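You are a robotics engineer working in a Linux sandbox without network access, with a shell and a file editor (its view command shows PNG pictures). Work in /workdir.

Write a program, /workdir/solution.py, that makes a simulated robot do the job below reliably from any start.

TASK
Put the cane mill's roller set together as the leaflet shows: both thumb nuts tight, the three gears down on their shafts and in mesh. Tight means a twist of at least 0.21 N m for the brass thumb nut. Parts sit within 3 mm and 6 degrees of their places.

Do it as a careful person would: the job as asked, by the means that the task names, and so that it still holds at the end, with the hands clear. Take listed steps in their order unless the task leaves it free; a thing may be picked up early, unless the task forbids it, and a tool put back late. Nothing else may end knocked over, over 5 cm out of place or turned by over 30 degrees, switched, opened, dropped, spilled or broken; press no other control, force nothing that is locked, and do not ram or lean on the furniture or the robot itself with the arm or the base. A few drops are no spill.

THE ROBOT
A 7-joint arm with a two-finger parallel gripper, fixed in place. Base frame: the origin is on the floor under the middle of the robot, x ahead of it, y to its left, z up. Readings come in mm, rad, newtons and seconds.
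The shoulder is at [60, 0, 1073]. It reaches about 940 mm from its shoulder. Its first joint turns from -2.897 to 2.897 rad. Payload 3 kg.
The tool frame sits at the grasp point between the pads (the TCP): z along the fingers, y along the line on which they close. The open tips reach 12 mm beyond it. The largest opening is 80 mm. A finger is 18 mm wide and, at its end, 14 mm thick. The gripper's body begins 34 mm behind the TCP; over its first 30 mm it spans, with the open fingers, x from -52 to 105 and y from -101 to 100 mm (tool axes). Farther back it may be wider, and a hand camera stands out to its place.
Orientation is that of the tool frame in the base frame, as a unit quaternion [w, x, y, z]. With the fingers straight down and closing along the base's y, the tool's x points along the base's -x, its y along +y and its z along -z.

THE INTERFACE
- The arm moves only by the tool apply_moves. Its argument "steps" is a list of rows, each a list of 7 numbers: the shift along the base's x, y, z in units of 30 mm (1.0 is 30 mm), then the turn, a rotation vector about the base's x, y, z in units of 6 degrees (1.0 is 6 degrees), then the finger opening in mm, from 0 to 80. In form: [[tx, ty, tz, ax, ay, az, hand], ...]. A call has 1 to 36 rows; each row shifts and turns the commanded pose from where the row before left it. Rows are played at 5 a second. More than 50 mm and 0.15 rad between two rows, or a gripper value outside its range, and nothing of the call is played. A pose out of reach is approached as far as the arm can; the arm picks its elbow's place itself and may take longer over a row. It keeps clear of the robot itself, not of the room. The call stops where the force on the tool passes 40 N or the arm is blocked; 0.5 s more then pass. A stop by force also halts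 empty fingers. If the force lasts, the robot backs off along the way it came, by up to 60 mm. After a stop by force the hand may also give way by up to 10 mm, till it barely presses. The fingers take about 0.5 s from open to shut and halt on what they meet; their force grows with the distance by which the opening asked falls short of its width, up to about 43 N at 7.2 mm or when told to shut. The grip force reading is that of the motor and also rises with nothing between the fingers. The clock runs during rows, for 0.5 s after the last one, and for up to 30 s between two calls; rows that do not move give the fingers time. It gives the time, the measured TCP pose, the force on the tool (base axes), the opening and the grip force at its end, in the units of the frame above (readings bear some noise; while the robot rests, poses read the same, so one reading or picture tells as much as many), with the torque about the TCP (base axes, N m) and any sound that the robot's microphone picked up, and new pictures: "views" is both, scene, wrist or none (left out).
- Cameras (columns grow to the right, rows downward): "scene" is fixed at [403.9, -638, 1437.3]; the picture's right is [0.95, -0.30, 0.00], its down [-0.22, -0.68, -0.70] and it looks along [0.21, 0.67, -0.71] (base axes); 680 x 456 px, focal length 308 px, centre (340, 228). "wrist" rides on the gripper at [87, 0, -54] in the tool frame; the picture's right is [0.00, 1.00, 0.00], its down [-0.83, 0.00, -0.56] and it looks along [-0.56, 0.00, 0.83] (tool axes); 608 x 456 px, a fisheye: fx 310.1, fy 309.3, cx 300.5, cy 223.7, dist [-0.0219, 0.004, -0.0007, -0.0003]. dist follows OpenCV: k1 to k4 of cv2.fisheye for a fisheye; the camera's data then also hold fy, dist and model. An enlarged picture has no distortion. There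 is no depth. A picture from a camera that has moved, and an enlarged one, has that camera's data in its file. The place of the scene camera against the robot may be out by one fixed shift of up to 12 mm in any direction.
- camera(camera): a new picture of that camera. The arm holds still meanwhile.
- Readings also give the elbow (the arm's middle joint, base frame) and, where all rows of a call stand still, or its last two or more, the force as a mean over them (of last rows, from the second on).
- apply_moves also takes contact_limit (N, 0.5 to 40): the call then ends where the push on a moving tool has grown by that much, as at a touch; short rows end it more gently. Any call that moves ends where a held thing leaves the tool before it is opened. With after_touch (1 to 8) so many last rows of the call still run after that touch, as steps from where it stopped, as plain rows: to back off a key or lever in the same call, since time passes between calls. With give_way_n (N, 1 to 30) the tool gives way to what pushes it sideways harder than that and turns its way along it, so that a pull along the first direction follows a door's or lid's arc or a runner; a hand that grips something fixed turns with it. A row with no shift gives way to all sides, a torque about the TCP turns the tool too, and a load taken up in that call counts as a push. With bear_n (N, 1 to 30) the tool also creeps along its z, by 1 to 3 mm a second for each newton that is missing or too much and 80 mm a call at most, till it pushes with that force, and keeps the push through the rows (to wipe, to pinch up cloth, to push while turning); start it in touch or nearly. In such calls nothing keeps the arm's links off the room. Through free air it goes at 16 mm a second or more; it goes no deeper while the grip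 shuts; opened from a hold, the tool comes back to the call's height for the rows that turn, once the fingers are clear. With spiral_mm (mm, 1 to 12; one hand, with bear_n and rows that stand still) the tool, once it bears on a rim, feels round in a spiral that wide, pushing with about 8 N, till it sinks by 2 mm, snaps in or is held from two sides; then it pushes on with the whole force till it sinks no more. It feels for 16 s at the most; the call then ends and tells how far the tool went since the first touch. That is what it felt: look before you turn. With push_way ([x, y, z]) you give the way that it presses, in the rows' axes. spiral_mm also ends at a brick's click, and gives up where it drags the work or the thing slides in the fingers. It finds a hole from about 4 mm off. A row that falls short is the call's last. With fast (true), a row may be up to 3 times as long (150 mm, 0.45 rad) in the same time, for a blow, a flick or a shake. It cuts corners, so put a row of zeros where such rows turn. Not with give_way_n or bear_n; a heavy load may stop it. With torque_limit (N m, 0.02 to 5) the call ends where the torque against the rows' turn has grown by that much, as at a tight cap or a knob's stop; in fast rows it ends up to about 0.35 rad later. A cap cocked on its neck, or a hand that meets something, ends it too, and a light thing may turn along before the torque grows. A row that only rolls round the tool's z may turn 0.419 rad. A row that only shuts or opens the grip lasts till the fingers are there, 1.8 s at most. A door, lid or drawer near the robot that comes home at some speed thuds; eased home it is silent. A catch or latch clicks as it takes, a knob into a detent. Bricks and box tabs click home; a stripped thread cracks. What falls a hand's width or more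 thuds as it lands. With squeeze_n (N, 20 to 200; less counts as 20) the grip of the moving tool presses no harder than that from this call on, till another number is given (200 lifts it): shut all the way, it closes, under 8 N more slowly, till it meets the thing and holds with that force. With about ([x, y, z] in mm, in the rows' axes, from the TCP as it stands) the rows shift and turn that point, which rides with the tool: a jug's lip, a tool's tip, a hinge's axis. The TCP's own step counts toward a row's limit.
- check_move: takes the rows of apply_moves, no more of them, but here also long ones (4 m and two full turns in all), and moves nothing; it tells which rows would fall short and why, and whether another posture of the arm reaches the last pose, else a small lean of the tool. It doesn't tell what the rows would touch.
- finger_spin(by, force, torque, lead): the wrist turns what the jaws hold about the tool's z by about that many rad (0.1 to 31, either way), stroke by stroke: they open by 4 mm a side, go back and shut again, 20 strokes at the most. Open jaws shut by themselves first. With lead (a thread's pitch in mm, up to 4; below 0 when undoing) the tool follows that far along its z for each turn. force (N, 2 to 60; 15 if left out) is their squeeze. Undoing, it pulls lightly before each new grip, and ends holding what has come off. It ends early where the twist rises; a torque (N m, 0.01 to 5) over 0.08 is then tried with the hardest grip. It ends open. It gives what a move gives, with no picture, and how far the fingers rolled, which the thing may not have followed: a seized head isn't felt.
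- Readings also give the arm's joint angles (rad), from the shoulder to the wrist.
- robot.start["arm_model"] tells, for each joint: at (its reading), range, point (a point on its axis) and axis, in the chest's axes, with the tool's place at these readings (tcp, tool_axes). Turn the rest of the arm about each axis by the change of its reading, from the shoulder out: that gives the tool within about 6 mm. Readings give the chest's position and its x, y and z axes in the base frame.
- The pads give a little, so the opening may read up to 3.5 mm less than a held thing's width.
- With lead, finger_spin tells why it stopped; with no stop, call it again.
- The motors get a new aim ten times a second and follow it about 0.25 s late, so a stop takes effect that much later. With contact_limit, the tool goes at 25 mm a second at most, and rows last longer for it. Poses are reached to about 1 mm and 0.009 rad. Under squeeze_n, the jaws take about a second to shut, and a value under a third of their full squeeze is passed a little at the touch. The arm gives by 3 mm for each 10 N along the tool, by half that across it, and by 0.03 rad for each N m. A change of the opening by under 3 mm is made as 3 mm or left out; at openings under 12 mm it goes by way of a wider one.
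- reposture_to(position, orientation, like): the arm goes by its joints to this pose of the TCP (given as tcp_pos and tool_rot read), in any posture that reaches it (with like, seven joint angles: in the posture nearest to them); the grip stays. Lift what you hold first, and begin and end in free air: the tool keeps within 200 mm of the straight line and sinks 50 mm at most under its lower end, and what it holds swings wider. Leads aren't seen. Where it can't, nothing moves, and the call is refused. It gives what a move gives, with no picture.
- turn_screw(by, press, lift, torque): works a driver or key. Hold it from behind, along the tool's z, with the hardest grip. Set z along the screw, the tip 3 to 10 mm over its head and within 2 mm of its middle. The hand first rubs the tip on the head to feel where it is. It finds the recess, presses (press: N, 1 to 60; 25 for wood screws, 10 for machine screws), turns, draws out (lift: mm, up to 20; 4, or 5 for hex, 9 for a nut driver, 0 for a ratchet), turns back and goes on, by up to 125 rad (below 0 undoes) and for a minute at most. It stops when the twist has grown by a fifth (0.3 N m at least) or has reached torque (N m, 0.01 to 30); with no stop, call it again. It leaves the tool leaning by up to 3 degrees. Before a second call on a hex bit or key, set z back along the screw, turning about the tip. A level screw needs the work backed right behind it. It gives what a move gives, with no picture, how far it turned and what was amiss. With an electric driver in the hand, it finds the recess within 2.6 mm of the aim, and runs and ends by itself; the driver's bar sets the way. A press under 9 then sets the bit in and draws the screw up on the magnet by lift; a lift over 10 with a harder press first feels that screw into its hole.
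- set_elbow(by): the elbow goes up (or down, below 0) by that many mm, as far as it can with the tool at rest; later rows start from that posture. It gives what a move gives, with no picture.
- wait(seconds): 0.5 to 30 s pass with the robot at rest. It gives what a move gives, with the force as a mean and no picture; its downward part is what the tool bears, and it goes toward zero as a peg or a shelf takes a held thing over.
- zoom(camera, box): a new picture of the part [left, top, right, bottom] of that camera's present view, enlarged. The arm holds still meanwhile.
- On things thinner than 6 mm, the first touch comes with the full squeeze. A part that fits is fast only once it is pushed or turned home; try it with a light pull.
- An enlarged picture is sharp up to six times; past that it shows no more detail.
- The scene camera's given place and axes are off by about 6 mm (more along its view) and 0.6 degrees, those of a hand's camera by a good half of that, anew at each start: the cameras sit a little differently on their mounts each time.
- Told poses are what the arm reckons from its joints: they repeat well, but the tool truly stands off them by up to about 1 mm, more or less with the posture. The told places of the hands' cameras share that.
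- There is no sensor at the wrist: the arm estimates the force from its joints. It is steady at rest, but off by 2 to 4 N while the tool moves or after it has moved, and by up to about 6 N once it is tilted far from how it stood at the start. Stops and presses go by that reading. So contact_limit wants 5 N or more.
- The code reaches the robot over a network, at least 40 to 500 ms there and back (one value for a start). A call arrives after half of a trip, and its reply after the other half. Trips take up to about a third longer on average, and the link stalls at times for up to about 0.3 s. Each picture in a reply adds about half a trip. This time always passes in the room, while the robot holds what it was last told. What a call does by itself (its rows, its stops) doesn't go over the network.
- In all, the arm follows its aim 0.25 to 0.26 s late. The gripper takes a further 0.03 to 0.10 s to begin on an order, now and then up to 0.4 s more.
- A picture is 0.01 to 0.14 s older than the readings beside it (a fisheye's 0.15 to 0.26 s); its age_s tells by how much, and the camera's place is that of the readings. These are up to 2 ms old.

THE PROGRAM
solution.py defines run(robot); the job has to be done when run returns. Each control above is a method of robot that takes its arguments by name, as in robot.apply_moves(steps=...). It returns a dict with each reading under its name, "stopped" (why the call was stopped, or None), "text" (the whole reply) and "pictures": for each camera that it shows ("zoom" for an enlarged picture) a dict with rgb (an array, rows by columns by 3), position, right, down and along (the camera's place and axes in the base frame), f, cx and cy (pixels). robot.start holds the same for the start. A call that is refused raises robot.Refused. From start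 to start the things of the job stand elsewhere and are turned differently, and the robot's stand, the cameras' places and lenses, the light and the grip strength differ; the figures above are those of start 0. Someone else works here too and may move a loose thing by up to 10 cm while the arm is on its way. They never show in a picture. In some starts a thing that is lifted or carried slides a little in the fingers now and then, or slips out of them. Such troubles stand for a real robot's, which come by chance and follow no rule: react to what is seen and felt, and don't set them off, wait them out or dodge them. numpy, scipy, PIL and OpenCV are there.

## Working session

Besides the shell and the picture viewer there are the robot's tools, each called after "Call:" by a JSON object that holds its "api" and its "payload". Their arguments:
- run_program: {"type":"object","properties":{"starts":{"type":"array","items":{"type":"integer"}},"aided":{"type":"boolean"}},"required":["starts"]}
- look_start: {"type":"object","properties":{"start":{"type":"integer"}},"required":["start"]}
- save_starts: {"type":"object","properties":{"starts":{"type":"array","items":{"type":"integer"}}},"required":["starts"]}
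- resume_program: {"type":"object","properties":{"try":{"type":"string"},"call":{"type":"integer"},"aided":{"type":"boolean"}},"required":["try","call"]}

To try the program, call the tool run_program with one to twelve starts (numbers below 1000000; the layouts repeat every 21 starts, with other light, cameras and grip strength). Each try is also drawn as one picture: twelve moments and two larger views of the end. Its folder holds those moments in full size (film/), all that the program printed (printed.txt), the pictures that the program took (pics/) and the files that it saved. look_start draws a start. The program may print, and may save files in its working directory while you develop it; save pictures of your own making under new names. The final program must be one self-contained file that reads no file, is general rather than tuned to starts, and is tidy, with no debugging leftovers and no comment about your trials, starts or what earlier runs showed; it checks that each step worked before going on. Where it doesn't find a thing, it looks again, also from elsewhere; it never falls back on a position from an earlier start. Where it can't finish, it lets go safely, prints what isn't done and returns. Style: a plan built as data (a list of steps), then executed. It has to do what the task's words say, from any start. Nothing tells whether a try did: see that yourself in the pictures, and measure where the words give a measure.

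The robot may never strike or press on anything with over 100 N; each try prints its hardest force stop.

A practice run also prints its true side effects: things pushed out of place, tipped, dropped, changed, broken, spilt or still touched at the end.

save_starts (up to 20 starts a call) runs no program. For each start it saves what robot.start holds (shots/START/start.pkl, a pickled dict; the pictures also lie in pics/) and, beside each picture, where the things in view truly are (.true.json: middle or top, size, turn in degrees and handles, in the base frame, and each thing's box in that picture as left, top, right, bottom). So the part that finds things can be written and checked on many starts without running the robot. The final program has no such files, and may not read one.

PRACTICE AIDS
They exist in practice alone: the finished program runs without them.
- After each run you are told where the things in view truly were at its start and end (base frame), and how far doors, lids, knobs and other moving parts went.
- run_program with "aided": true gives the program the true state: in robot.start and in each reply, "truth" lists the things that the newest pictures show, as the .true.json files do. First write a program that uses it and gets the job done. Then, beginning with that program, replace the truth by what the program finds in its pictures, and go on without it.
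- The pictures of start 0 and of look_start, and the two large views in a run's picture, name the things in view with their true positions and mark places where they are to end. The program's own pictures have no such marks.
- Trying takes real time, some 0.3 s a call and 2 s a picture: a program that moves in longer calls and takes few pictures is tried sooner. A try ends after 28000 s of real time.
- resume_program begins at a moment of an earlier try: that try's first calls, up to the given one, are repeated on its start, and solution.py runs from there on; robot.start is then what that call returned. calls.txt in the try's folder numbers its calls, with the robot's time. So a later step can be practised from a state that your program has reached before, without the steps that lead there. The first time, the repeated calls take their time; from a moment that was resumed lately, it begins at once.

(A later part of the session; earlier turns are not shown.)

Call:
{"api": "run_program", "payload": {"starts": [20,106,107,109,112,114,116,117,118,120]}}

```text
start 20: the program ran to its end; ended at 960 s after 540 calls; force stops 1, the hardest at 40 N; side effects: none; picture: runs/039_start20/film.png
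truly, at the start (base frame, mm): cane mill frame middle [520.0, 498.0, 800.0], turned -43.0 degrees; large mill roller middle [374.0, 301.0, 799.0], turned 95.0 degrees; brass bush middle [615.0, 267.0, 751.0], turned -100.0 degrees; large gear middle [595.0, 172.0, 755.0], turned -53.0 degrees; small mill roller middle [230.0, 663.0, 803.0], turned -45.0 degrees; brass bush middle [652.0, 216.0, 751.0], turned 37.0 degrees; small gear middle [542.0, 242.0, 755.0], turned -36.0 degrees; small mill roller middle [344.0, 604.0, 803.0], turned 167.0 degrees; brass bush middle [704.0, 148.0, 751.0], turned 37.0 degrees; small gear middle [648.0, 102.0, 755.0], turned -19.0 degrees; bearing plate middle [790.0, 259.0, 771.0], turned -76.0 degrees; brass thumb nut middle [153.0, 686.0, 753.0], turned 3.0 degrees; brass thumb nut middle [180.0, 767.0, 753.0], turned -168.0 degrees
truly, at the end (base frame, mm): cane mill frame middle [520.0, 496.0, 800.0], turned -44.0 degrees; large mill roller middle [534.0, 510.0, 822.0], turned 99.0 degrees; large gear middle [534.0, 510.0, 875.0], turned 9.0 degrees; small mill roller middle [482.0, 508.0, 822.0], turned -78.0 degrees; small gear middle [482.0, 508.0, 875.0], turned 5.0 degrees; small mill roller middle [535.0, 459.0, 822.0], turned 149.0 degrees; brass bush middle [482.0, 508.0, 856.0], turned 64.0 degrees; small gear middle [535.0, 459.0, 875.0], turned -24.0 degrees; bearing plate middle [519.0, 493.0, 863.0], turned -44.0 degrees; brass thumb nut middle [454.0, 558.0, 863.0], turned 97.0 degrees; brass thumb nut middle [585.0, 433.0, 863.0], turned -106.0 degrees
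second thumb nut: there is no way to take the thumb nut
bush of the second small roller: the arm was stopped: stopped in row 1: the force on the tool passed its limit at 40 N (the readings are from after the stop); the commanded pose is now the measured one
The roller set is assembled.

start 106: the program ran to its end; ended at 738 s after 529 calls; force stops 0; side effects: none; picture: runs/039_start106/film.png
truly, at the start (base frame, mm): cane mill frame middle [664.0, -57.0, 800.0], turned -27.0 degrees; large mill roller middle [701.0, 64.0, 767.0], turned -159.0 degrees; brass bush middle [636.0, -266.0, 751.0], turned 2.0 degrees; large gear middle [567.0, -354.0, 755.0], turned -88.0 degrees; small mill roller middle [699.0, 389.0, 803.0], turned 89.0 degrees; brass bush middle [639.0, -351.0, 751.0], turned 2.0 degrees; small gear middle [564.0, -266.0, 755.0], turned -71.0 degrees; small mill roller middle [717.0, 150.0, 803.0], turned -173.0 degrees; brass bush middle [642.0, -436.0, 751.0], turned 2.0 degrees; small gear middle [570.0, -442.0, 755.0], turned -54.0 degrees; bearing plate middle [747.0, -442.0, 770.0], turned -141.0 degrees; brass thumb nut middle [589.0, 360.0, 753.0], turned -174.0 degrees; brass thumb nut middle [696.0, 263.0, 753.0], turned -131.0 degrees
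truly, at the end (base frame, mm): cane mill frame middle [664.0, -57.0, 800.0], turned -27.0 degrees; large mill roller middle [672.0, -40.0, 822.0], turned 28.0 degrees; brass bush middle [689.0, -88.0, 856.0], turned -25.0 degrees; large gear middle [672.0, -40.0, 875.0], turned -66.0 degrees; small mill roller middle [624.0, -55.0, 822.0], turned 53.0 degrees; brass bush middle [624.0, -55.0, 856.0], turned -14.0 degrees; small gear middle [624.0, -55.0, 875.0], turned -127.0 degrees; small mill roller middle [688.0, -88.0, 822.0], turned 142.0 degrees; small gear middle [688.0, -88.0, 875.0], turned 53.0 degrees; bearing plate middle [663.0, -59.0, 863.0], turned -27.0 degrees; brass thumb nut middle [583.0, -17.0, 863.0], turned -103.0 degrees; brass thumb nut middle [744.0, -99.0, 863.0], turned -24.0 degrees
The roller set is assembled.

start 107: the program ran to its end; ended at 714 s after 511 calls; force stops 0; side effects: none; picture: runs/039_start107/film.png
truly, at the start (base frame, mm): cane mill frame middle [424.0, 518.0, 800.0], turned -128.0 degrees; large mill roller middle [267.0, 566.0, 803.0], turned -55.0 degrees; brass bush middle [642.0, 327.0, 751.0], turned -6.0 degrees; large gear middle [583.0, 131.0, 755.0], turned -45.0 degrees; small mill roller middle [198.0, 826.0, 803.0], turned -61.0 degrees; brass bush middle [618.0, 215.0, 751.0], turned 135.0 degrees; small gear middle [521.0, 194.0, 755.0], turned -28.0 degrees; small mill roller middle [257.0, 761.0, 803.0], turned 88.0 degrees; brass bush middle [694.0, 122.0, 751.0], turned 45.0 degrees; small gear middle [666.0, 56.0, 755.0], turned 113.0 degrees; bearing plate middle [792.0, 220.0, 771.0], turned -108.0 degrees; gear tray middle [655.0, 203.0, 748.0], turned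 -45.0 degrees
truly, at the end (base frame, mm): cane mill frame middle [424.0, 516.0, 800.0], turned -128.0 degrees; large mill roller middle [439.0, 504.0, 822.0], turned -76.0 degrees; brass bush middle [433.0, 555.0, 856.0], turned -76.0 degrees; large gear middle [440.0, 504.0, 875.0], turned 14.0 degrees; small mill roller middle [433.0, 555.0, 822.0], turned -25.0 degrees; small gear middle [388.0, 498.0, 875.0], turned 72.0 degrees; small mill roller middle [388.0, 498.0, 822.0], turned 65.0 degrees; small gear middle [432.0, 555.0, 875.0], turned 162.0 degrees; bearing plate middle [423.0, 518.0, 863.0], turned -128.0 degrees; brass thumb nut middle [367.0, 446.0, 863.0], turned 150.0 degrees; brass thumb nut middle [479.0, 587.0, 863.0], turned 82.0 degrees
The roller set is assembled.

start 109: the program ran to its end; ended at 878 s after 612 calls; force stops 0; side effects: none; picture: runs/039_start109/film.png
truly, at the start (base frame, mm): cane mill frame middle [769.0, 150.0, 800.0], turned 69.0 degrees; large mill roller middle [560.0, 102.0, 799.0], turned 92.0 degrees; brass bush middle [630.0, -68.0, 751.0], turned 0.0 degrees; large gear middle [558.0, -153.0, 755.0], turned -90.0 degrees; small mill roller middle [768.0, 543.0, 803.0], turned -41.0 degrees; brass bush middle [635.0, -186.0, 751.0], turned 82.0 degrees; small gear middle [558.0, -65.0, 755.0], turned -73.0 degrees; small mill roller middle [573.0, 656.0, 761.0], turned 4.0 degrees; brass bush middle [630.0, -238.0, 751.0], turned 0.0 degrees; small gear middle [558.0, -241.0, 755.0], turned -56.0 degrees; bearing plate middle [779.0, -168.0, 770.0], turned -160.0 degrees; brass thumb nut middle [512.0, 529.0, 753.0], turned -2.0 degrees; brass thumb nut middle [717.0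, 357.0, 753.0], turned -29.0 degrees; gear tray middle [660.0, -153.0, 748.0], turned -90.0 degrees
truly, at the end (base frame, mm): cane mill frame middle [768.0, 150.0, 800.0], turned 69.0 degrees; large mill roller middle [750.0, 157.0, 822.0], turned 97.0 degrees; large gear middle [750.0, 157.0, 875.0], turned -80.0 degrees; small mill roller middle [797.0, 177.0, 822.0], turned 28.0 degrees; brass bush middle [798.0, 177.0, 856.0], turned 136.0 degrees; small gear middle [771.0, 109.0, 875.0], turned 28.0 degrees; small mill roller middle [771.0, 109.0, 822.0], turned -57.0 degrees; brass bush middle [771.0, 109.0, 856.0], turned 58.0 degrees; small gear middle [798.0, 177.0, 875.0], turned -63.0 degrees; bearing plate middle [771.0, 148.0, 863.0], turned 69.0 degrees; brass thumb nut middle [737.0, 65.0, 863.0], turned 127.0 degrees; brass thumb nut middle [802.0, 233.0, 863.0], turned 84.0 degrees; gear tray middle [660.0, -153.0, 748.0], turned -90.0 degrees
The roller set is assembled.

start 112: the program ran to its end; ended at 999 s after 547 calls; force stops 0; side effects: none; picture: runs/039_start112/film.png
truly, at the start (base frame, mm): cane mill frame middle [477.0, -478.0, 800.0], turned -171.0 degrees; large mill roller middle [388.0, -329.0, 799.0], turned -117.0 degrees; brass bush middle [240.0, -551.0, 751.0], turned -38.0 degrees; large gear middle [131.0, -573.0, 755.0], turned -128.0 degrees; small mill roller middle [759.0, -106.0, 799.0], turned 63.0 degrees; brass bush middle [187.0, -617.0, 751.0], turned -38.0 degrees; small gear middle [185.0, -504.0, 755.0], turned -111.0 degrees; small mill roller middle [607.0, -125.0, 803.0], turned -172.0 degrees; brass bush middle [135.0, -684.0, 751.0], turned -38.0 degrees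; small gear middle [76.0, -642.0, 755.0], turned -94.0 degrees; bearing plate middle [298.0, -672.0, 771.0], turned 76.0 degrees; brass thumb nut middle [817.0, -169.0, 749.0], turned -103.0 degrees; brass thumb nut middle [703.0, -53.0, 749.0], turned 3.0 degrees; roller tray middle [644.0, -237.0, 748.0], turned -138.0 degrees
truly, at the end (base frame, mm): cane mill frame middle [477.0, -477.0, 800.0], turned -171.0 degrees; large mill roller middle [480.0, -495.0, 822.0], turned -122.0 degrees; large gear middle [480.0, -495.0, 875.0], turned -119.0 degrees; small mill roller middle [438.0, -466.0, 822.0], turned 26.0 degrees; small gear middle [510.0, -454.0, 875.0], turned -91.0 degrees; small mill roller middle [510.0, -454.0, 822.0], turned 180.0 degrees; brass bush middle [510.0, -454.0, 856.0], turned 21.0 degrees; small gear middle [438.0, -466.0, 875.0], turned 33.0 degrees; bearing plate middle [477.0, -474.0, 863.0], turned -171.0 degrees; brass thumb nut middle [565.0, -462.0, 863.0], turned -6.0 degrees; brass thumb nut middle [388.0, -490.0, 863.0], turned 78.0 degrees; roller tray middle [644.0, -237.0, 748.0], turned -138.0 degrees
large roller: the large roller nearly slid out of the fingers
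bearing plate: the arm was stopped: stopped in row 8: the held thing left the tool; the commanded pose is now the measured one
The roller set is assembled.

start 114: the program ran to its end; ended at 818 s after 572 calls; force stops 0; side effects: none; picture: runs/039_start114/film.png
truly, at the start (base frame, mm): cane mill frame middle [380.0, 515.0, 800.0], turned 57.0 degrees; large mill roller middle [154.0, 635.0, 803.0], turned 48.0 degrees; brass bush middle [467.0, 369.0, 751.0], turned 41.0 degrees; large gear middle [468.0, 257.0, 755.0], turned -49.0 degrees; small mill roller middle [327.0, 749.0, 766.0], turned -115.0 degrees; brass bush middle [523.0, 304.0, 751.0], turned 41.0 degrees; small gear middle [411.0, 324.0, 755.0], turned -32.0 degrees; small mill roller middle [203.0, 845.0, 803.0], turned 42.0 degrees; brass bush middle [592.0, 222.0, 751.0], turned -64.0 degrees; small gear middle [523.0, 165.0, 755.0], turned 162.0 degrees; bearing plate middle [637.0, 381.0, 770.0], turned 66.0 degrees; brass thumb nut middle [14.0, 812.0, 753.0], turned -178.0 degrees; brass thumb nut middle [216.0, 712.0, 753.0], turned 37.0 degrees; gear tray middle [546.0, 324.0, 748.0], turned -49.0 degrees
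truly, at the end (base frame, mm): cane mill frame middle [378.0, 514.0, 800.0], turned 56.0 degrees; large mill roller middle [363.0, 525.0, 822.0], turned 25.0 degrees; brass bush middle [372.0, 476.0, 856.0], turned -3.0 degrees; large gear middle [363.0, 525.0, 875.0], turned -65.0 degrees; small mill roller middle [372.0, 475.0, 822.0], turned 130.0 degrees; brass bush middle [362.0, 525.0, 856.0], turned 64.0 degrees; small gear middle [412.0, 535.0, 875.0], turned 7.0 degrees; small gear middle [373.0, 476.0, 875.0], turned 40.0 degrees; bearing plate middle [380.0, 514.0, 863.0], turned 56.0 degrees; brass thumb nut middle [329.0, 439.0, 863.0], turned -90.0 degrees; brass thumb nut middle [429.0, 588.0, 863.0], turned 88.0 degrees; gear tray middle [546.0, 324.0, 748.0], turned -49.0 degrees
bush of the large roller: the bush does not show on its seat
The roller set is assembled.

start 116: the program ran to its end; ended at 803 s after 513 calls; force stops 1, the hardest at 40 N; side effects: none; picture: runs/039_start116/film.png
truly, at the start (base frame, mm): cane mill frame middle [615.0, -52.0, 800.0], turned -179.0 degrees; large mill roller middle [497.0, 60.0, 799.0], turned -180.0 degrees; brass bush middle [630.0, -233.0, 751.0], turned -4.0 degrees; large gear middle [552.0, -313.0, 755.0], turned -94.0 degrees; small mill roller middle [489.0, 398.0, 803.0], turned -52.0 degrees; brass bush middle [624.0, -318.0, 751.0], turned -4.0 degrees; small gear middle [558.0, -225.0, 755.0], turned -77.0 degrees; small mill roller middle [665.0, 323.0, 803.0], turned -132.0 degrees; brass bush middle [601.0, -395.0, 751.0], turned -130.0 degrees; small gear middle [523.0, -423.0, 755.0], turned -122.0 degrees; bearing plate middle [695.0, -412.0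, 770.0], turned 85.0 degrees; brass thumb nut middle [542.0, 464.0, 749.0], turned 142.0 degrees; brass thumb nut middle [570.0, 378.0, 753.0], turned -146.0 degrees; roller tray middle [615.0, 300.0, 748.0], turned -90.0 degrees
truly, at the end (base frame, mm): cane mill frame middle [614.0, -51.0, 800.0], turned -179.0 degrees; large mill roller middle [614.0, -70.0, 822.0], turned 159.0 degrees; large gear middle [614.0, -71.0, 875.0], turned -111.0 degrees; small mill roller middle [649.0, -33.0, 822.0], turned -95.0 degrees; brass bush middle [615.0, -70.0, 856.0], turned 17.0 degrees; small gear middle [578.0, -35.0, 875.0], turned 0.0 degrees; small mill roller middle [578.0, -35.0, 822.0], turned -173.0 degrees; brass bush middle [649.0, -33.0, 856.0], turned -105.0 degrees; small gear middle [649.0, -34.0, 875.0], turned -91.0 degrees; bearing plate middle [614.0, -48.0, 863.0], turned -179.0 degrees; brass thumb nut middle [524.0, -51.0, 863.0], turned -160.0 degrees; brass thumb nut middle [704.0, -49.0, 863.0], turned -63.0 degrees
The roller set is assembled.

start 117: the program ran to its end; ended at 900 s after 524 calls; force stops 0; side effects: none; picture: runs/039_start117/film.png
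truly, at the start (base frame, mm): cane mill frame middle [468.0, 458.0, 800.0], turned -112.0 degrees; large mill roller middle [391.0, 277.0, 799.0], turned 126.0 degrees; brass bush middle [593.0, 248.0, 751.0], turned -176.0 degrees; large gear middle [575.0, 150.0, 755.0], turned -45.0 degrees; small mill roller middle [203.0, 708.0, 803.0], turned 111.0 degrees; brass bush middle [644.0, 183.0, 751.0], turned -60.0 degrees; small gear middle [513.0, 213.0, 755.0], turned -28.0 degrees; small mill roller middle [295.0, 758.0, 803.0], turned -138.0 degrees; brass bush middle [745.0, 164.0, 751.0], turned 169.0 degrees; small gear middle [637.0, 88.0, 755.0], turned -11.0 degrees; bearing plate middle [702.0, 338.0, 771.0], turned -61.0 degrees; brass thumb nut middle [279.0, 613.0, 753.0], turned 35.0 degrees; gear tray middle [647.0, 223.0, 748.0], turned -45.0 degrees
truly, at the end (base frame, mm): cane mill frame middle [467.0, 457.0, 800.0], turned -113.0 degrees; large mill roller middle [485.0, 450.0, 822.0], turned 126.0 degrees; large gear middle [486.0, 449.0, 875.0], turned -56.0 degrees; small mill roller middle [466.0, 497.0, 822.0], turned 87.0 degrees; small gear middle [466.0, 498.0, 875.0], turned -2.0 degrees; small mill roller middle [438.0, 430.0, 822.0], turned -164.0 degrees; brass bush middle [466.0, 498.0, 856.0], turned -84.0 degrees; small gear middle [438.0, 430.0, 875.0], turned 17.0 degrees; bearing plate middle [466.0, 459.0, 863.0], turned -113.0 degrees; brass thumb nut middle [501.0, 540.0, 863.0], turned 139.0 degrees; brass thumb nut middle [432.0, 375.0, 863.0], turned -128.0 degrees
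The roller set is assembled.

start 118: the program ran to its end; ended at 785 s after 535 calls; force stops 0; side effects: none; picture: runs/039_start118/film.png
truly, at the start (base frame, mm): cane mill frame middle [532.0, 467.0, 800.0], turned 74.0 degrees; large mill roller middle [290.0, 468.0, 803.0], turned 161.0 degrees; brass bush middle [651.0, 265.0, 751.0], turned 37.0 degrees; large gear middle [645.0, 153.0, 755.0], turned -53.0 degrees; small mill roller middle [319.0, 591.0, 778.0], turned 137.0 degrees; brass bush middle [703.0, 197.0, 751.0], turned 37.0 degrees; small gear middle [592.0, 223.0, 755.0], turned -36.0 degrees; small mill roller middle [248.0, 783.0, 803.0], turned 19.0 degrees; brass bush middle [754.0, 129.0, 751.0], turned 37.0 degrees; small gear middle [710.0, 86.0, 755.0], turned 106.0 degrees; bearing plate middle [813.0, 197.0, 771.0], turned -57.0 degrees; brass thumb nut middle [165.0, 749.0, 749.0], turned -74.0 degrees; brass thumb nut middle [322.0, 681.0, 753.0], turned 146.0 degrees; gear tray middle [727.0, 215.0, 748.0], turned -53.0 degrees
truly, at the end (base frame, mm): cane mill frame middle [532.0, 466.0, 800.0], turned 73.0 degrees; large mill roller middle [514.0, 471.0, 822.0], turned 143.0 degrees; large gear middle [514.0, 471.0, 875.0], turned -37.0 degrees; small mill roller middle [560.0, 496.0, 822.0], turned -147.0 degrees; small gear middle [560.0, 496.0, 875.0], turned 40.0 degrees; small mill roller middle [539.0, 427.0, 822.0], turned -16.0 degrees; brass bush middle [539.0, 426.0, 856.0], turned 81.0 degrees; small gear middle [539.0, 426.0, 875.0], turned 74.0 degrees; bearing plate middle [535.0, 464.0, 863.0], turned 73.0 degrees; brass thumb nut middle [559.0, 552.0, 863.0], turned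 -3.0 degrees; brass thumb nut middle [508.0, 380.0, 863.0], turned -112.0 degrees
The roller set is assembled.

start 120: the program ran to its end; ended at 1166 s after 808 calls; force stops 0; side effects: none; picture: runs/039_start120/film.png
truly, at the start (base frame, mm): cane mill frame middle [491.0, 499.0, 800.0], turned -61.0 degrees; large mill roller middle [351.0, 451.0, 767.0], turned 48.0 degrees; brass bush middle [602.0, 278.0, 751.0], turned 46.0 degrees; large gear middle [613.0, 167.0, 755.0], turned -44.0 degrees; small mill roller middle [212.0, 796.0, 765.0], turned 125.0 degrees; brass bush middle [656.0, 244.0, 751.0], turned -20.0 degrees; small gear middle [548.0, 218.0, 755.0], turned 109.0 degrees; small mill roller middle [305.0, 817.0, 765.0], turned 23.0 degrees; brass bush middle [725.0, 160.0, 751.0], turned 46.0 degrees; small gear middle [677.0, 106.0, 755.0], turned -10.0 degrees; bearing plate middle [786.0, 195.0, 770.0], turned -63.0 degrees; brass thumb nut middle [148.0, 749.0, 753.0], turned -91.0 degrees; brass thumb nut middle [275.0, 715.0, 753.0], turned -168.0 degrees
truly, at the end (base frame, mm): cane mill frame middle [490.0, 498.0, 800.0], turned -61.0 degrees; large mill roller middle [506.0, 507.0, 822.0], turned -81.0 degrees; large gear middle [506.0, 507.0, 875.0], turned 9.0 degrees; small mill roller middle [492.0, 458.0, 822.0], turned 117.0 degrees; brass bush middle [458.0, 521.0, 856.0], turned -27.0 degrees; small gear middle [458.0, 521.0, 875.0], turned 86.0 degrees; small mill roller middle [457.0, 521.0, 822.0], turned 80.0 degrees; brass bush middle [493.0, 458.0, 856.0], turned 35.0 degrees; small gear middle [493.0, 458.0, 875.0], turned 119.0 degrees; bearing plate middle [487.0,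 496.0, 863.0], turned -61.0 degrees; brass thumb nut middle [445.0, 576.0, 863.0], turned -22.0 degrees; brass thumb nut middle [533.0, 419.0, 863.0], turned -67.0 degrees
second small roller: the arm was stopped: stopped in row 3: the held thing left the tool; the commanded pose is now the measured one
second small roller: the small roller could not be made out in the fingers
second small roller: the small roller could not be made out in the fingers
second small roller: the small roller could not be made out in the fingers
second small roller: the small roller could not be made out in the fingers
second small roller: the small roller could not be made out in the fingers
second small roller: the arm was stopped: stopped in row 15: the held thing left the tool; the commanded pose is now the measured one
second thumb nut: the thread did not take the nut
second thumb nut: the thread did not take the nut
first small gear: the arm was stopped: stopped in row 3: the held thing left the tool; the commanded pose is now the measured one
The roller set is assembled.
```

```bash
cd /workdir; for s in 20 114 116; do echo "== $s"; grep -n -B6 -A6 "TROUBLE\|passed its limit" runs/039_start$s/log.txt | cut -c1-190; done
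```

```text
== 20
107-t461 v59 resists True
108-t462 v59 play {'squeeze_n': 22} [585.5 434.3 869.7] F[-0.3 -1.5  1.4] op28.8 g27  
109-t465 v59 roll [585.3 432.9 869.3] F[-2.2 -2.2  1.5] M[-0.09 -0.22 -0.01] op29.1 g27 miss 0.5 
110-t477 v61 nut_on [-0.7  -0.33 -0.39] m0.70
111-t477 v61 carry_out ===== first thumb nut done; call 259 cpu 60 rss 347 dq -29
112-t498 v64 search thumb nut missing 0 ['[152.98 685.86 743.30] yaw -0.0 tilt 0.0']
113:t498 v64 approach TROUBLE there is no way to take the thumb nut m0.75,0.20
114-t504 v64 play {'contact_limit': 20} [ 170.5  673.5 1022.3] F[-0.6  1.5 -0.6] op80.1 g0  
115-t504 v64 recover 
116-t508 v65 sight thumb nut [153.52 685.76 744.01] yaw -0.3 tilt 0.0 m0.58,0.73
117-t511 v66 sight thumb nut [153.50 685.71 743.99] yaw -0.6 tilt 0.0 m0.56,0.75
118-t511 v66 approach lean0 tw18 d613 lasting True op44
119-t513 v66 play {'contact_limit': 10} [153.7 686.1 759.5] F[ 0.1 -1.   0.1] op44.0 g0  
--
212-t800 v95 lower to -4.5: [-0.35  1.06 -0.11]
213-t804 v95 play {'contact_limit': 13} [482.4 507.1 868. ] F[-0.9  0.2 -0.8] op31.1 g27  
214-t804 v95 stir 2.2
215-t805 v95 play {'contact_limit': 6.5} [482.5 507.3 866.6] F[-1.1 -0.7  0.9] op31.1 g27  
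216-t805 v95 lower to -4.5: [ 0.35 -0.04 -3.91]
217-t812 v95 play {'contact_limit': 10} [483.3 508.5 875.3] F[-7.7 -9.4 25.4] op19.9 g0  TOUCH
218:t813 v95 play {} [483.2 508.3 875.4] F[-0.7  0.7  0.4] op19.9 g0  stopped in row 1: the force on the tool passed its limit at 40 N (the readings are from af
219-t818 v95 play {'contact_limit': 20} [483.2 508.5 920.8] F[-0.1 -0.2 -1.7] op19.9 g0  
220-t818 v95 recover 
221-t823 v95 play {'contact_limit': 10} [483.  508.3 875.5] F[-0.6  0.5 -0.3] op19.9 g0  TOUCH
222-t826 v96 confirm [-0.11  0.13  1.72] tilt 0.0 m0.88
223-t826 v96 carry_out ===== bush of the second small roller done; call 456 cpu 73 rss 347 dq -18
224-t833 v97 sight large gear [595.01 172.19 743.99] yaw 37.3 tilt 0.0 m0.81,0.36
== 114
205-t617 v84 lower to -4.5: [ 0.75 -0.53 -0.73]
206-t620 v84 play {'contact_limit': 13} [362.4 526.  867.3] F[ 1.  -3.2 -0.6] op30.4 g42  
207-t620 v84 stir 2.2
208-t621 v84 play {'contact_limit': 6.5} [361.4 526.  866.3] F[ 1.3 -1.4  0.1] op30.4 g41  
209-t621 v84 lower to -4.5: [-0.15 -0.22 -4.53]
210-t626 v84 play {'contact_limit': 10} [365.  527.5 875. ] F[-1.  -2.1  2. ] op20.3 g0  TOUCH
211:t629 v85 confirm TROUBLE the bush does not show on its seat m0.38
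212-t633 v85 play {'contact_limit': 20} [364.4 526.6 973.7] F[ 0.1 -1.7  0.2] op20.3 g0  
213-t633 v85 recover 
214-t639 v85 play {'contact_limit': 10} [361.8 526.6 875.1] F[ 0.9 -1.5  1.1] op20.3 g0  TOUCH
215-t641 v86 confirm [ 0.31 -0.06 -1.3 ] tilt 0.0 m0.80
216-t641 v86 carry_out ===== bush of the large roller done; call 430 cpu 89 rss 339 dq -18
217-t647 v87 sight bush [592.51 221.77 743.85] yaw 0.3 tilt 0.0 m0.89,0.90
== 116
188-t619 v81 play {'contact_limit': 6.5} [578.  -34.2 869.4] F[-1.1  0.3 -0.7] op31.4 g29  TOUCH
189-t619 v81 lower to -4.5: [-0.26 -0.26 -0.83]
190-t623 v81 play {'contact_limit': 13} [577.9 -33.9 867.5] F[-3.4 -0.9 -1.5] op31.0 g29  
191-t623 v81 stir 2.2
192-t624 v81 play {'contact_limit': 6.5} [577.9 -33.9 866.5] F[-2.5 -0.8 -1.3] op31.0 g29  
193-t624 v81 lower to -4.5: [-0.36  0.07 -3.73]
194:t629 v81 play {'contact_limit': 10} [578.  -33.  875.6] F[-2.2 -1.2 -0.3] op20.1 g0  stopped in row 8: the force on the tool passed its limit at 40 N (the readings are from af
195-t632 v82 confirm [-0.02 -0.17 -0.9 ] tilt 0.0 m0.85
196-t632 v82 carry_out ===== bush of the first small roller done; call 394 cpu 52 rss 335 dq 10
197-t637 v83 sight bush [602.34 -395.39 743.91] yaw 0.0 tilt 0.0 m0.89,0.82
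198-t640 v84 sight bush [602.35 -395.35 743.92] yaw -0.7 tilt 0.0 m0.90,0.68
199-t640 v84 approach lean0 tw16 d593 lasting True op46
200-t642 v84 play {'contact_limit': 10} [ 602.6 -395.3  760.9] F[-2.2 -0.7 -0.1] op46.2 g0  
```

```bash
cd /workdir && awk '/first small roller done/{f=1} /second small roller done/{if(!g){g=1;f=0}} f' runs/039_start120/log.txt | cut -c1-170
```

```text
t216 v48 carry_out ===== first small roller done; call 155 cpu 92 rss 340 dq -2
t221 v49 sight small roller [327.83 762.87 764.24] yaw 24.0 tilt 89.5 m0.44,0.71
t224 v50 sight small roller [328.16 762.40 764.72] yaw 23.6 tilt 89.4 m0.28,0.68
t224 v50 approach lean22 tw44 d710 lasting False op56
t226 v50 play {'contact_limit': 10} [317.9 785.2 767.8] F[ 0.5 -0.3  0.5] op55.9 g0  
t227 v50 play {'squeeze_n': 200} [318.3 784.7 767.1] F[ 1.1 -0.1  1.5] op41.8 g21  
t229 v50 play {} [320.3 785.6 800.3] F[-0.2 -1.2  3.9] op0.0 g17  stopped in row 3: the held thing left the tool; the commanded pose is now the measured one
t234 v50 play {'contact_limit': 20} [319.9 785.9 844.4] F[-0.2 -0.7  0.1] op49.8 g0  
t248 v53 search small roller missing 0 ['[338.41 763.50 766.44] yaw 10.6 tilt 91.9']
t248 v53 recover 
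t270 v54 sight small roller [340.07 762.74 768.16] yaw -129.4 tilt 92.4 m0.54,0.72
t273 v55 sight small roller [338.87 763.94 764.17] yaw 21.7 tilt 89.5 m0.34,0.70
t273 v55 approach lean15 tw62 d707 lasting False op62
t275 v55 play {'contact_limit': 10} [330.  787.5 767.7] F[ 0.2 -0.4  0.4] op61.6 g0  
t277 v55 play {'squeeze_n': 200} [329.7 787.6 766.9] F[0.2 0.2 0.2] op43.3 g20  
t279 v57 measure TROUBLE the small roller could not be made out in the fingers m0.32,0.00
t284 v57 play {'contact_limit': 20} [329.6 787.4 842. ] F[ 0.4 -0.1 -3.2] op41.4 g21  
t284 v57 recover 
t289 v59 measure TROUBLE the small roller could not be made out in the fingers m0.27,0.00
t294 v59 play {'contact_limit': 20} [332.1 369.  837.9] F[ 0.7 -0.2 -3.7] op41.4 g21  
t294 v59 recover 
t297 v61 measure TROUBLE the small roller could not be made out in the fingers m0.26,0.00
t301 v61 play {'contact_limit': 20} [332.3 368.9 837.4] F[-1.   0.3 -2.3] op41.4 g21  
t301 v61 recover 
t304 v63 measure TROUBLE the small roller could not be made out in the fingers m0.27,0.00
t309 v63 play {'contact_limit': 20} [331.7 369.  837.5] F[ 0.  -0.1 -3.9] op41.4 g21  
t309 v63 recover 
t311 v65 measure TROUBLE the small roller could not be made out in the fingers m0.26,0.00
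t316 v65 play {'contact_limit': 20} [332.4 368.8 837.1] F[ 1.5 -0.5 -4. ] op41.4 g21  
t316 v65 recover 
t318 v66 measure [17.92  0.06 -6.8 ] slant 111.2 moved 7.84 m0.25,0.62
t321 v66 play {'contact_limit': 6.5} [328.8 364.1 762.2] F[ 0.   0.  -2.2] op41.4 g21  TOUCH
t321 v66 lower to -9.0: [-0.19  0.22  1.99]
t324 v66 set_down 
t329 v67 sight small roller [320.12 347.81 759.48] yaw -17.9 tilt 89.0 m0.33,0.58
t332 v68 sight small roller [319.92 347.91 760.78] yaw -27.5 tilt 89.6 m0.33,0.66
t332 v68 approach lean4 tw4 d451 lasting True op28
t334 v68 play {'contact_limit': 10} [369.2 430.7 763.8] F[-0.1 -1.3  1. ] op28.5 g0  
t335 v68 play {'squeeze_n': 200} [369.2 430.7 763.9] F[ 0.1 -1.2  1.3] op13.7 g21  
t336 v68 play {'squeeze_n': 20} [369.2 430.7 763.9] F[ 0.2 -1.2  1.3] op13.7 g21  
t339 v68 play {} [368.6 431.4 877.1] F[-0.6  0.   1. ] op0.0 g15  stopped in row 15: the held thing left the tool; the commanded pose is now the measured on
t344 v68 play {'contact_limit': 20} [368.3 431.2 922. ] F[-0.4 -0.7 -0.1] op22.0 g0  
t348 v68 reposture [0.876, -0.279, 0.026, 2.197, 0.007, 1.22, -0.005](0.34732979742373293, 0.00465665407122954)
t359 v71 search small roller missing 0 ['[347.73 389.06 759.37] yaw -23.8 tilt 89.5']
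t359 v71 recover 
t384 v72 sight small roller [347.63 390.01 760.98] yaw -29.6 tilt 89.9 m0.37,0.75
t387 v73 sight small roller [347.60 389.98 761.11] yaw -30.9 tilt 90.1 m0.29,0.70
t387 v73 approach lean5 tw4 d457 lasting False op56
t390 v73 play {'contact_limit': 10} [372.4 433.1 763.8] F[0.1 0.5 1.7] op55.9 g0  
t391 v73 play {'squeeze_n': 200} [372.4 433.  763.8] F[0.1 0.7 1.6] op41.4 g21  
t393 v74 measure [49.65  0.17  2.6 ] slant 89.9 moved 0.31 m0.69,0.71
t396 v75 measure [49.65  0.25  2.46] slant 89.9 moved 0.15 m0.67,0.70
t399 v75 play {'contact_limit': 6.5} [345.  390.1 763.7] F[ 0.   0.2 -2.3] op41.4 g21  TOUCH
t399 v75 lower to -9.0: [ 1.01 -0.35  1.54]
t402 v75 set_down 
t404 v76 sight small roller [320.04 347.50 761.32] yaw -30.5 tilt 90.1 m0.33,0.61
t407 v77 sight small roller [319.97 347.65 761.14] yaw -30.3 tilt 90.1 m0.29,0.65
t407 v77 approach lean4 tw5 d453 lasting True op28
t409 v77 play {'contact_limit': 10} [367.3 431.5 763.7] F[-0.6 -0.7  0.7] op28.5 g0  
t411 v77 play {'squeeze_n': 200} [367.6 432.  763.9] F[-1.1 -0.6  0.4] op13.7 g21  
t411 v77 play {'squeeze_n': 20} [367.7 432.  763.9] F[-1.2 -0.6  0.3] op13.7 g21  
t416 v78 measure [62.44 -0.04 77.11] slant 40.3 moved 81.90 m0.10,0.61
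t419 v79 measure [62.43  0.03 77.46] slant 40.3 moved 0.36 m0.60,0.63
t423 v81 measure [-17.47   0.07  97.47] slant -12.6 moved 82.37 m0.12,0.67
t423 v81 measure [-17.47   0.07  97.47] slant -12.6 moved 82.37 m
t427 v82 measure [-17.79  -0.01  98.08] slant -12.6 moved 0.69 m0.58,0.69
t429 v83 measure [-17.81  -0.07  98.17] slant -12.6 moved 0.11 m0.60,0.71
t432 v84 measure [-17.8    0.02  97.89] slant -12.6 moved 0.29 m0.59,0.67
t435 v84 play {'squeeze_n': 200} [367.7 431.2 919.5] F[ 0.   0.  -3.2] op13.7 g21  
t437 v85 measure [-17.8   -0.31  97.55] slant -12.6 moved 0.47 m0.63,0.70
t441 v86 follow_frame [489.34 497.80 739.46] yaw -60.6 tilt 0.0 sh0.82
t441 v87 measure [-17.81  -0.4   97.58] slant -12.6 moved 0.10 m0.61,0.65
t444 v88 measure [-17.82  -0.45  97.62] slant -12.6 moved 0.06 m0.61,0.67
t450 v88 play {'contact_limit': 9} [458.  525.5 877.7] F[-0.6 -0.9 -2.7] op13.7 g21  
t450 v88 lower to 17.0: [ 0.21  0.52 16.78]
t451 v89 measure [-17.82  -0.55  97.64] slant -12.6 moved 0.11 m0.62,0.68
t454 v89 play {'contact_limit': 6.5} [458.1 525.6 862.4] F[-0.9 -0.3 -1.2] op13.7 g20  TOUCH
t454 v89 lower to -3.5: [0.42 0.61 1.45]
t455 v89 play {'contact_limit': 8} [458.  525.6 862.4] F[-0.4  0.1 -1.2] op13.7 g20  TOUCH
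t455 v89 lower to -9.0: [0.45 0.76 1.45]
t459 v90 confirm [-0.05 -0.02 -0.78] tilt 0.8 m0.76
t985 v150 carry_out ===== bush of the first small roller done; call 669 cpu 166 rss 340 dq 16
t989 v151 sight bush [654.54 243.83 743.47] yaw -0.0 tilt 0.0 m0.90,0.86
t992 v152 sight bush [654.57 243.81 743.48] yaw -0.1 tilt 0.0 m0.91,0.68
t992 v152 approach lean0 tw18 d564 lasting True op46
t994 v152 play {'contact_limit': 10} [654.7 243.7 760.1] F[-0.5 -1.6  0.5] op45.6 g0  
t995 v152 play {'squeeze_n': 200} [654.5 243.8 760.1] F[-0.8 -1.3  0.4] op31.5 g21  
t997 v153 measure [-0.04 -0.08 15.96] slant 0.1 moved 0.67 m0.84,0.84
t1003 v154 follow_frame [487.85 496.18 739.46] yaw -60.7 tilt 0.0 sh0.87
t1003 v155 remeasure [-36.57 -15.57 22.24] yaw 133.0 tilt 0.0 sh1.00
t1003 v156 measure [-0.04 -0.04 15.98] slant 0.1 moved 0.04 m0.80,0.82
t1008 v157 measure [-0.04 -0.11 17.37] slant 0.1 moved 1.39 m0.84,0.82
t1010 v158 measure [-0.04 -0.14 17.33] slant 0.1 moved 0.06 m0.82,0.82
t1013 v158 play {'contact_limit': 6.5} [457.  520.5 882.6] F[ 0.1 -1.5  0.9] op31.2 g20  
t1013 v158 lower to 12.5: [ 0.7  -0.06 11.61]
t1014 v158 play {'contact_limit': 6.5} [456.5 520.  874.6] F[-0.7 -1.3  0.6] op31.2 g21  
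t1014 v158 lower to 4.0: [ 0.23 -0.55  3.61]
t1016 v158 play {'contact_limit': 6.5} [455.8 520.  866.2] F[-0.7 -1.3  0.8] op31.2 g21  
t1016 v158 lower to -4.5: [-0.37  0.16 -4.79]
t1022 v158 play {'contact_limit': 10} [456.8 519.9 874.9] F[-0.6 -1.6  1.5] op20.1 g0  TOUCH
t1024 v159 confirm [-0.15  0.18  0.96] tilt 0.0 m0.80
t1024 v159 carry_out ===== bush of the second small roller done; call 703 cpu 168 rss 340 dq 11
t1031 v160 sight large gear [612.17 166.99 743.44] yaw -43.6 tilt 0.0 m0.83,0.37
t1033 v161 sight large gear [612.18 166.98 743.42] yaw -43.6 tilt 0.0 m0.83,0.36
t1033 v161 approach lean0 tw19 d498 lasting True op38
t1035 v161 play {'contact_limit': 10} [612.2 166.7 768.6] F[ 0.2 -1.   0.1] op38.4 g0  
t1036 v161 play {'squeeze_n': 200} [612.  166.6 768.5] F[ 0.1 -1.3  0.9] op24.3 g21  
t1038 v162 measure [-0.32  0.03 24.45] slant 0.2 moved 0.64 m0.76,0.77
t1044 v163 follow_frame [488.27 494.89 739.46] yaw -60.8 tilt 0.0 sh0.96
t1044 v164 remeasure [-2.29 20.02 22.17] yaw -19.6 tilt 0.0 sh0.92
t1044 v165 measure [-0.32  0.04 24.45] slant 0.2 moved 0.01 m0.73,0.75
t1047 v166 measure [-0.32  0.03 24.45] slant 0.2 moved 0.01 m0.75,0.76
t1051 v166 play {'contact_limit': 6.5} [504.8 506.5 888.3] F[-0.5 -0.6 -1.7] op24.3 g21  TOUCH
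t1051 v166 lower to -3.5: [0.21 0.24 1.09]
t1052 v166 play {'contact_limit': 8} [504.8 506.6 888.2] F[-0.7 -0.8 -1.3] op24.3 g21  TOUCH
t1052 v166 lower to -9.0: [0.21 0.34 0.99]
t1056 v167 confirm [-0.31  0.14  0.87] tilt 0.0 m0.87
t1056 v167 carry_out ===== large gear done; call 728 cpu 172 rss 340 dq 3
t1065 v168 sight small gear [675.67 105.80 743.45] yaw -9.7 tilt 0.0 m0.29,0.83
t1067 v169 sight small gear [675.68 105.86 743.44] yaw -9.7 tilt 0.0 m0.34,0.84
t1067 v169 approach lean0 tw21 d545 lasting True op38
t1069 v169 play {'contact_limit': 10} [675.4 106.2 769. ] F[-0.1 -0.5  1. ] op38.4 g0  
t1070 v169 play {'squeeze_n': 200} [675.5 106.2 769.1] F[-0.2 -0.8  1.1] op24.7 g21  
t1071 v169 play {} [675.4 106.1 799.2] F[-0.3 -0.5 -0.7] op0.0 g14  stopped in row 3: the held thing left the tool; the commanded pose is now the measured one
t1076 v169 play {'contact_limit': 20} [675.8 105.8 844.1] F[ 0.  -0.6  0.5] op31.9 g0  
t1087 v172 search small gear missing 0 ['[545.94 216.79 743.37] yaw 19.3 tilt 0.0', '[674.95 106.66 742.61] yaw -7.7 tilt 0.0']
t1087 v172 recover 
t1094 v173 sight small gear [675.65 107.16 743.45] yaw -7.7 tilt 0.0 m0.30,0.83
t1097 v174 sight small gear [675.68 107.16 743.45] yaw -7.7 tilt 0.0 m0.32,0.84
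t1097 v174 approach lean0 tw22 d546 lasting True op38
t1098 v174 play {'contact_limit': 10} [675.  107.2 769.1] F[-0.5 -1.4  0.8] op38.0 g0  
t1099 v174 play {'squeeze_n': 200} [675.  107.  769.1] F[-0.4 -2.4  0.7] op24.7 g21  
t1102 v175 measure [-0.61  0.02 25.27] slant 0.1 moved 0.38 m0.81,0.80
t1108 v176 follow_frame [488.20 496.45 739.46] yaw -60.7 tilt 0.0 sh0.88
t1108 v177 remeasure [36.96 -16.08 22.28] yaw -91.3 tilt 0.0 sh0.98
t1108 v178 remeasure [-0.41 19.33 123.51] yaw 70.3 tilt 0.0 sh0.95
t1108 v179 measure [-0.62 -0.1  25.49] slant 0.1 moved 0.25 m0.78,0.72
t1116 v180 measure [-0.62 -0.08 25.46] slant 0.1 moved 0.04 m0.82,0.82
t1118 v180 play {'contact_limit': 6.5} [493.  455.3 908.2] F[-1.  -1.  -0.2] op24.3 g21  
t1118 v180 lower to 20.0: [ 0.14 -0.65 19.98]
t1119 v180 play {'contact_limit': 6.5} [492.8 456.6 897.1] F[-0.9 -0.9  0. ] op24.3 g21  
t1119 v180 lower to 9.5: [-0.06  0.65  8.88]
t1121 v180 play {'contact_limit': 6.5} [492.9 456.6 889.4] F[-1.5 -0.9  1.8] op24.3 g21  TOUCH
t1121 v180 lower to -3.5: [0.04 0.65 1.18]
t1123 v180 play {'contact_limit': 8} [492.9 456.5 889.3] F[-1.5 -0.6  2.5] op24.3 g21  TOUCH
t1123 v180 lower to -9.0: [0.04 0.55 1.08]
t1127 v181 confirm [0.03 0.22 2.75] tilt 0.0 m0.77
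t1127 v181 carry_out ===== first small gear done; call 777 cpu 183 rss 340 dq -3
t1135 v182 sight small gear [546.72 218.53 743.45] yaw 19.5 tilt 0.0 m0.35,0.80
t1137 v183 sight small gear [546.83 218.62 743.49] yaw 19.5 tilt 0.0 m0.37,0.80
t1137 v183 approach lean0 tw15 d456 lasting True op38
t1139 v183 play {'contact_limit': 10} [547.4 219.1 769.6] F[-0.6 -2.   0.5] op38.4 g0  
t1140 v183 play {'squeeze_n': 200} [547.4 218.8 769.7] F[-0.2 -2.7  0.5] op24.3 g21  
t1142 v184 measure [ 0.61 -0.01 25.75] slant 0.1 moved 0.45 m0.79,0.81
t1148 v185 follow_frame [487.81 495.98 739.46] yaw -60.7 tilt 0.0 sh0.72
t1148 v186 remeasure [-36.26 -15.28 22.23] yaw 133.1 tilt 0.0 sh0.96
t1148 v187 remeasure [-1.21 19.83 123.53] yaw 70.4 tilt 0.0 sh0.88
t1148 v188 measure [ 0.61 -0.02 25.76] slant 0.1 moved 0.02 m0.81,0.82
t1151 v189 measure [ 0.61 -0.03 25.75] slant 0.2 moved 0.02 m0.79,0.80
t1153 v189 play {'contact_limit': 6.5} [457.  520.4 908.5] F[-0.4 -1.7 -0.7] op24.3 g21  
t1153 v189 lower to 20.0: [-0.26  0.09 19.99]
t1155 v189 play {'contact_limit': 6.5} [456.9 520.9 899.3] F[-2.2 -2.2  1.9] op24.3 g20  
t1155 v189 lower to 9.5: [-0.31  0.59 10.79]
t1158 v189 play {'contact_limit': 6.5} [457.4 520.7 889.5] F[-1.4 -1.6  0.8] op24.3 g21  TOUCH
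t1158 v189 lower to -3.5: [0.18 0.27 0.99]
t1160 v189 play {'contact_limit': 8} [457.6 520.8 889.4] F[-1.  -1.5  0.9] op24.3 g21  TOUCH
t1160 v189 lower to -9.0: [0.47 0.48 0.88]
t1163 v190 confirm [0.03 0.1  0.63] tilt 0.0 m0.84
t1163 v190 carry_out ===== second small gear done; call 807 cpu 187 rss 340 dq 12
```

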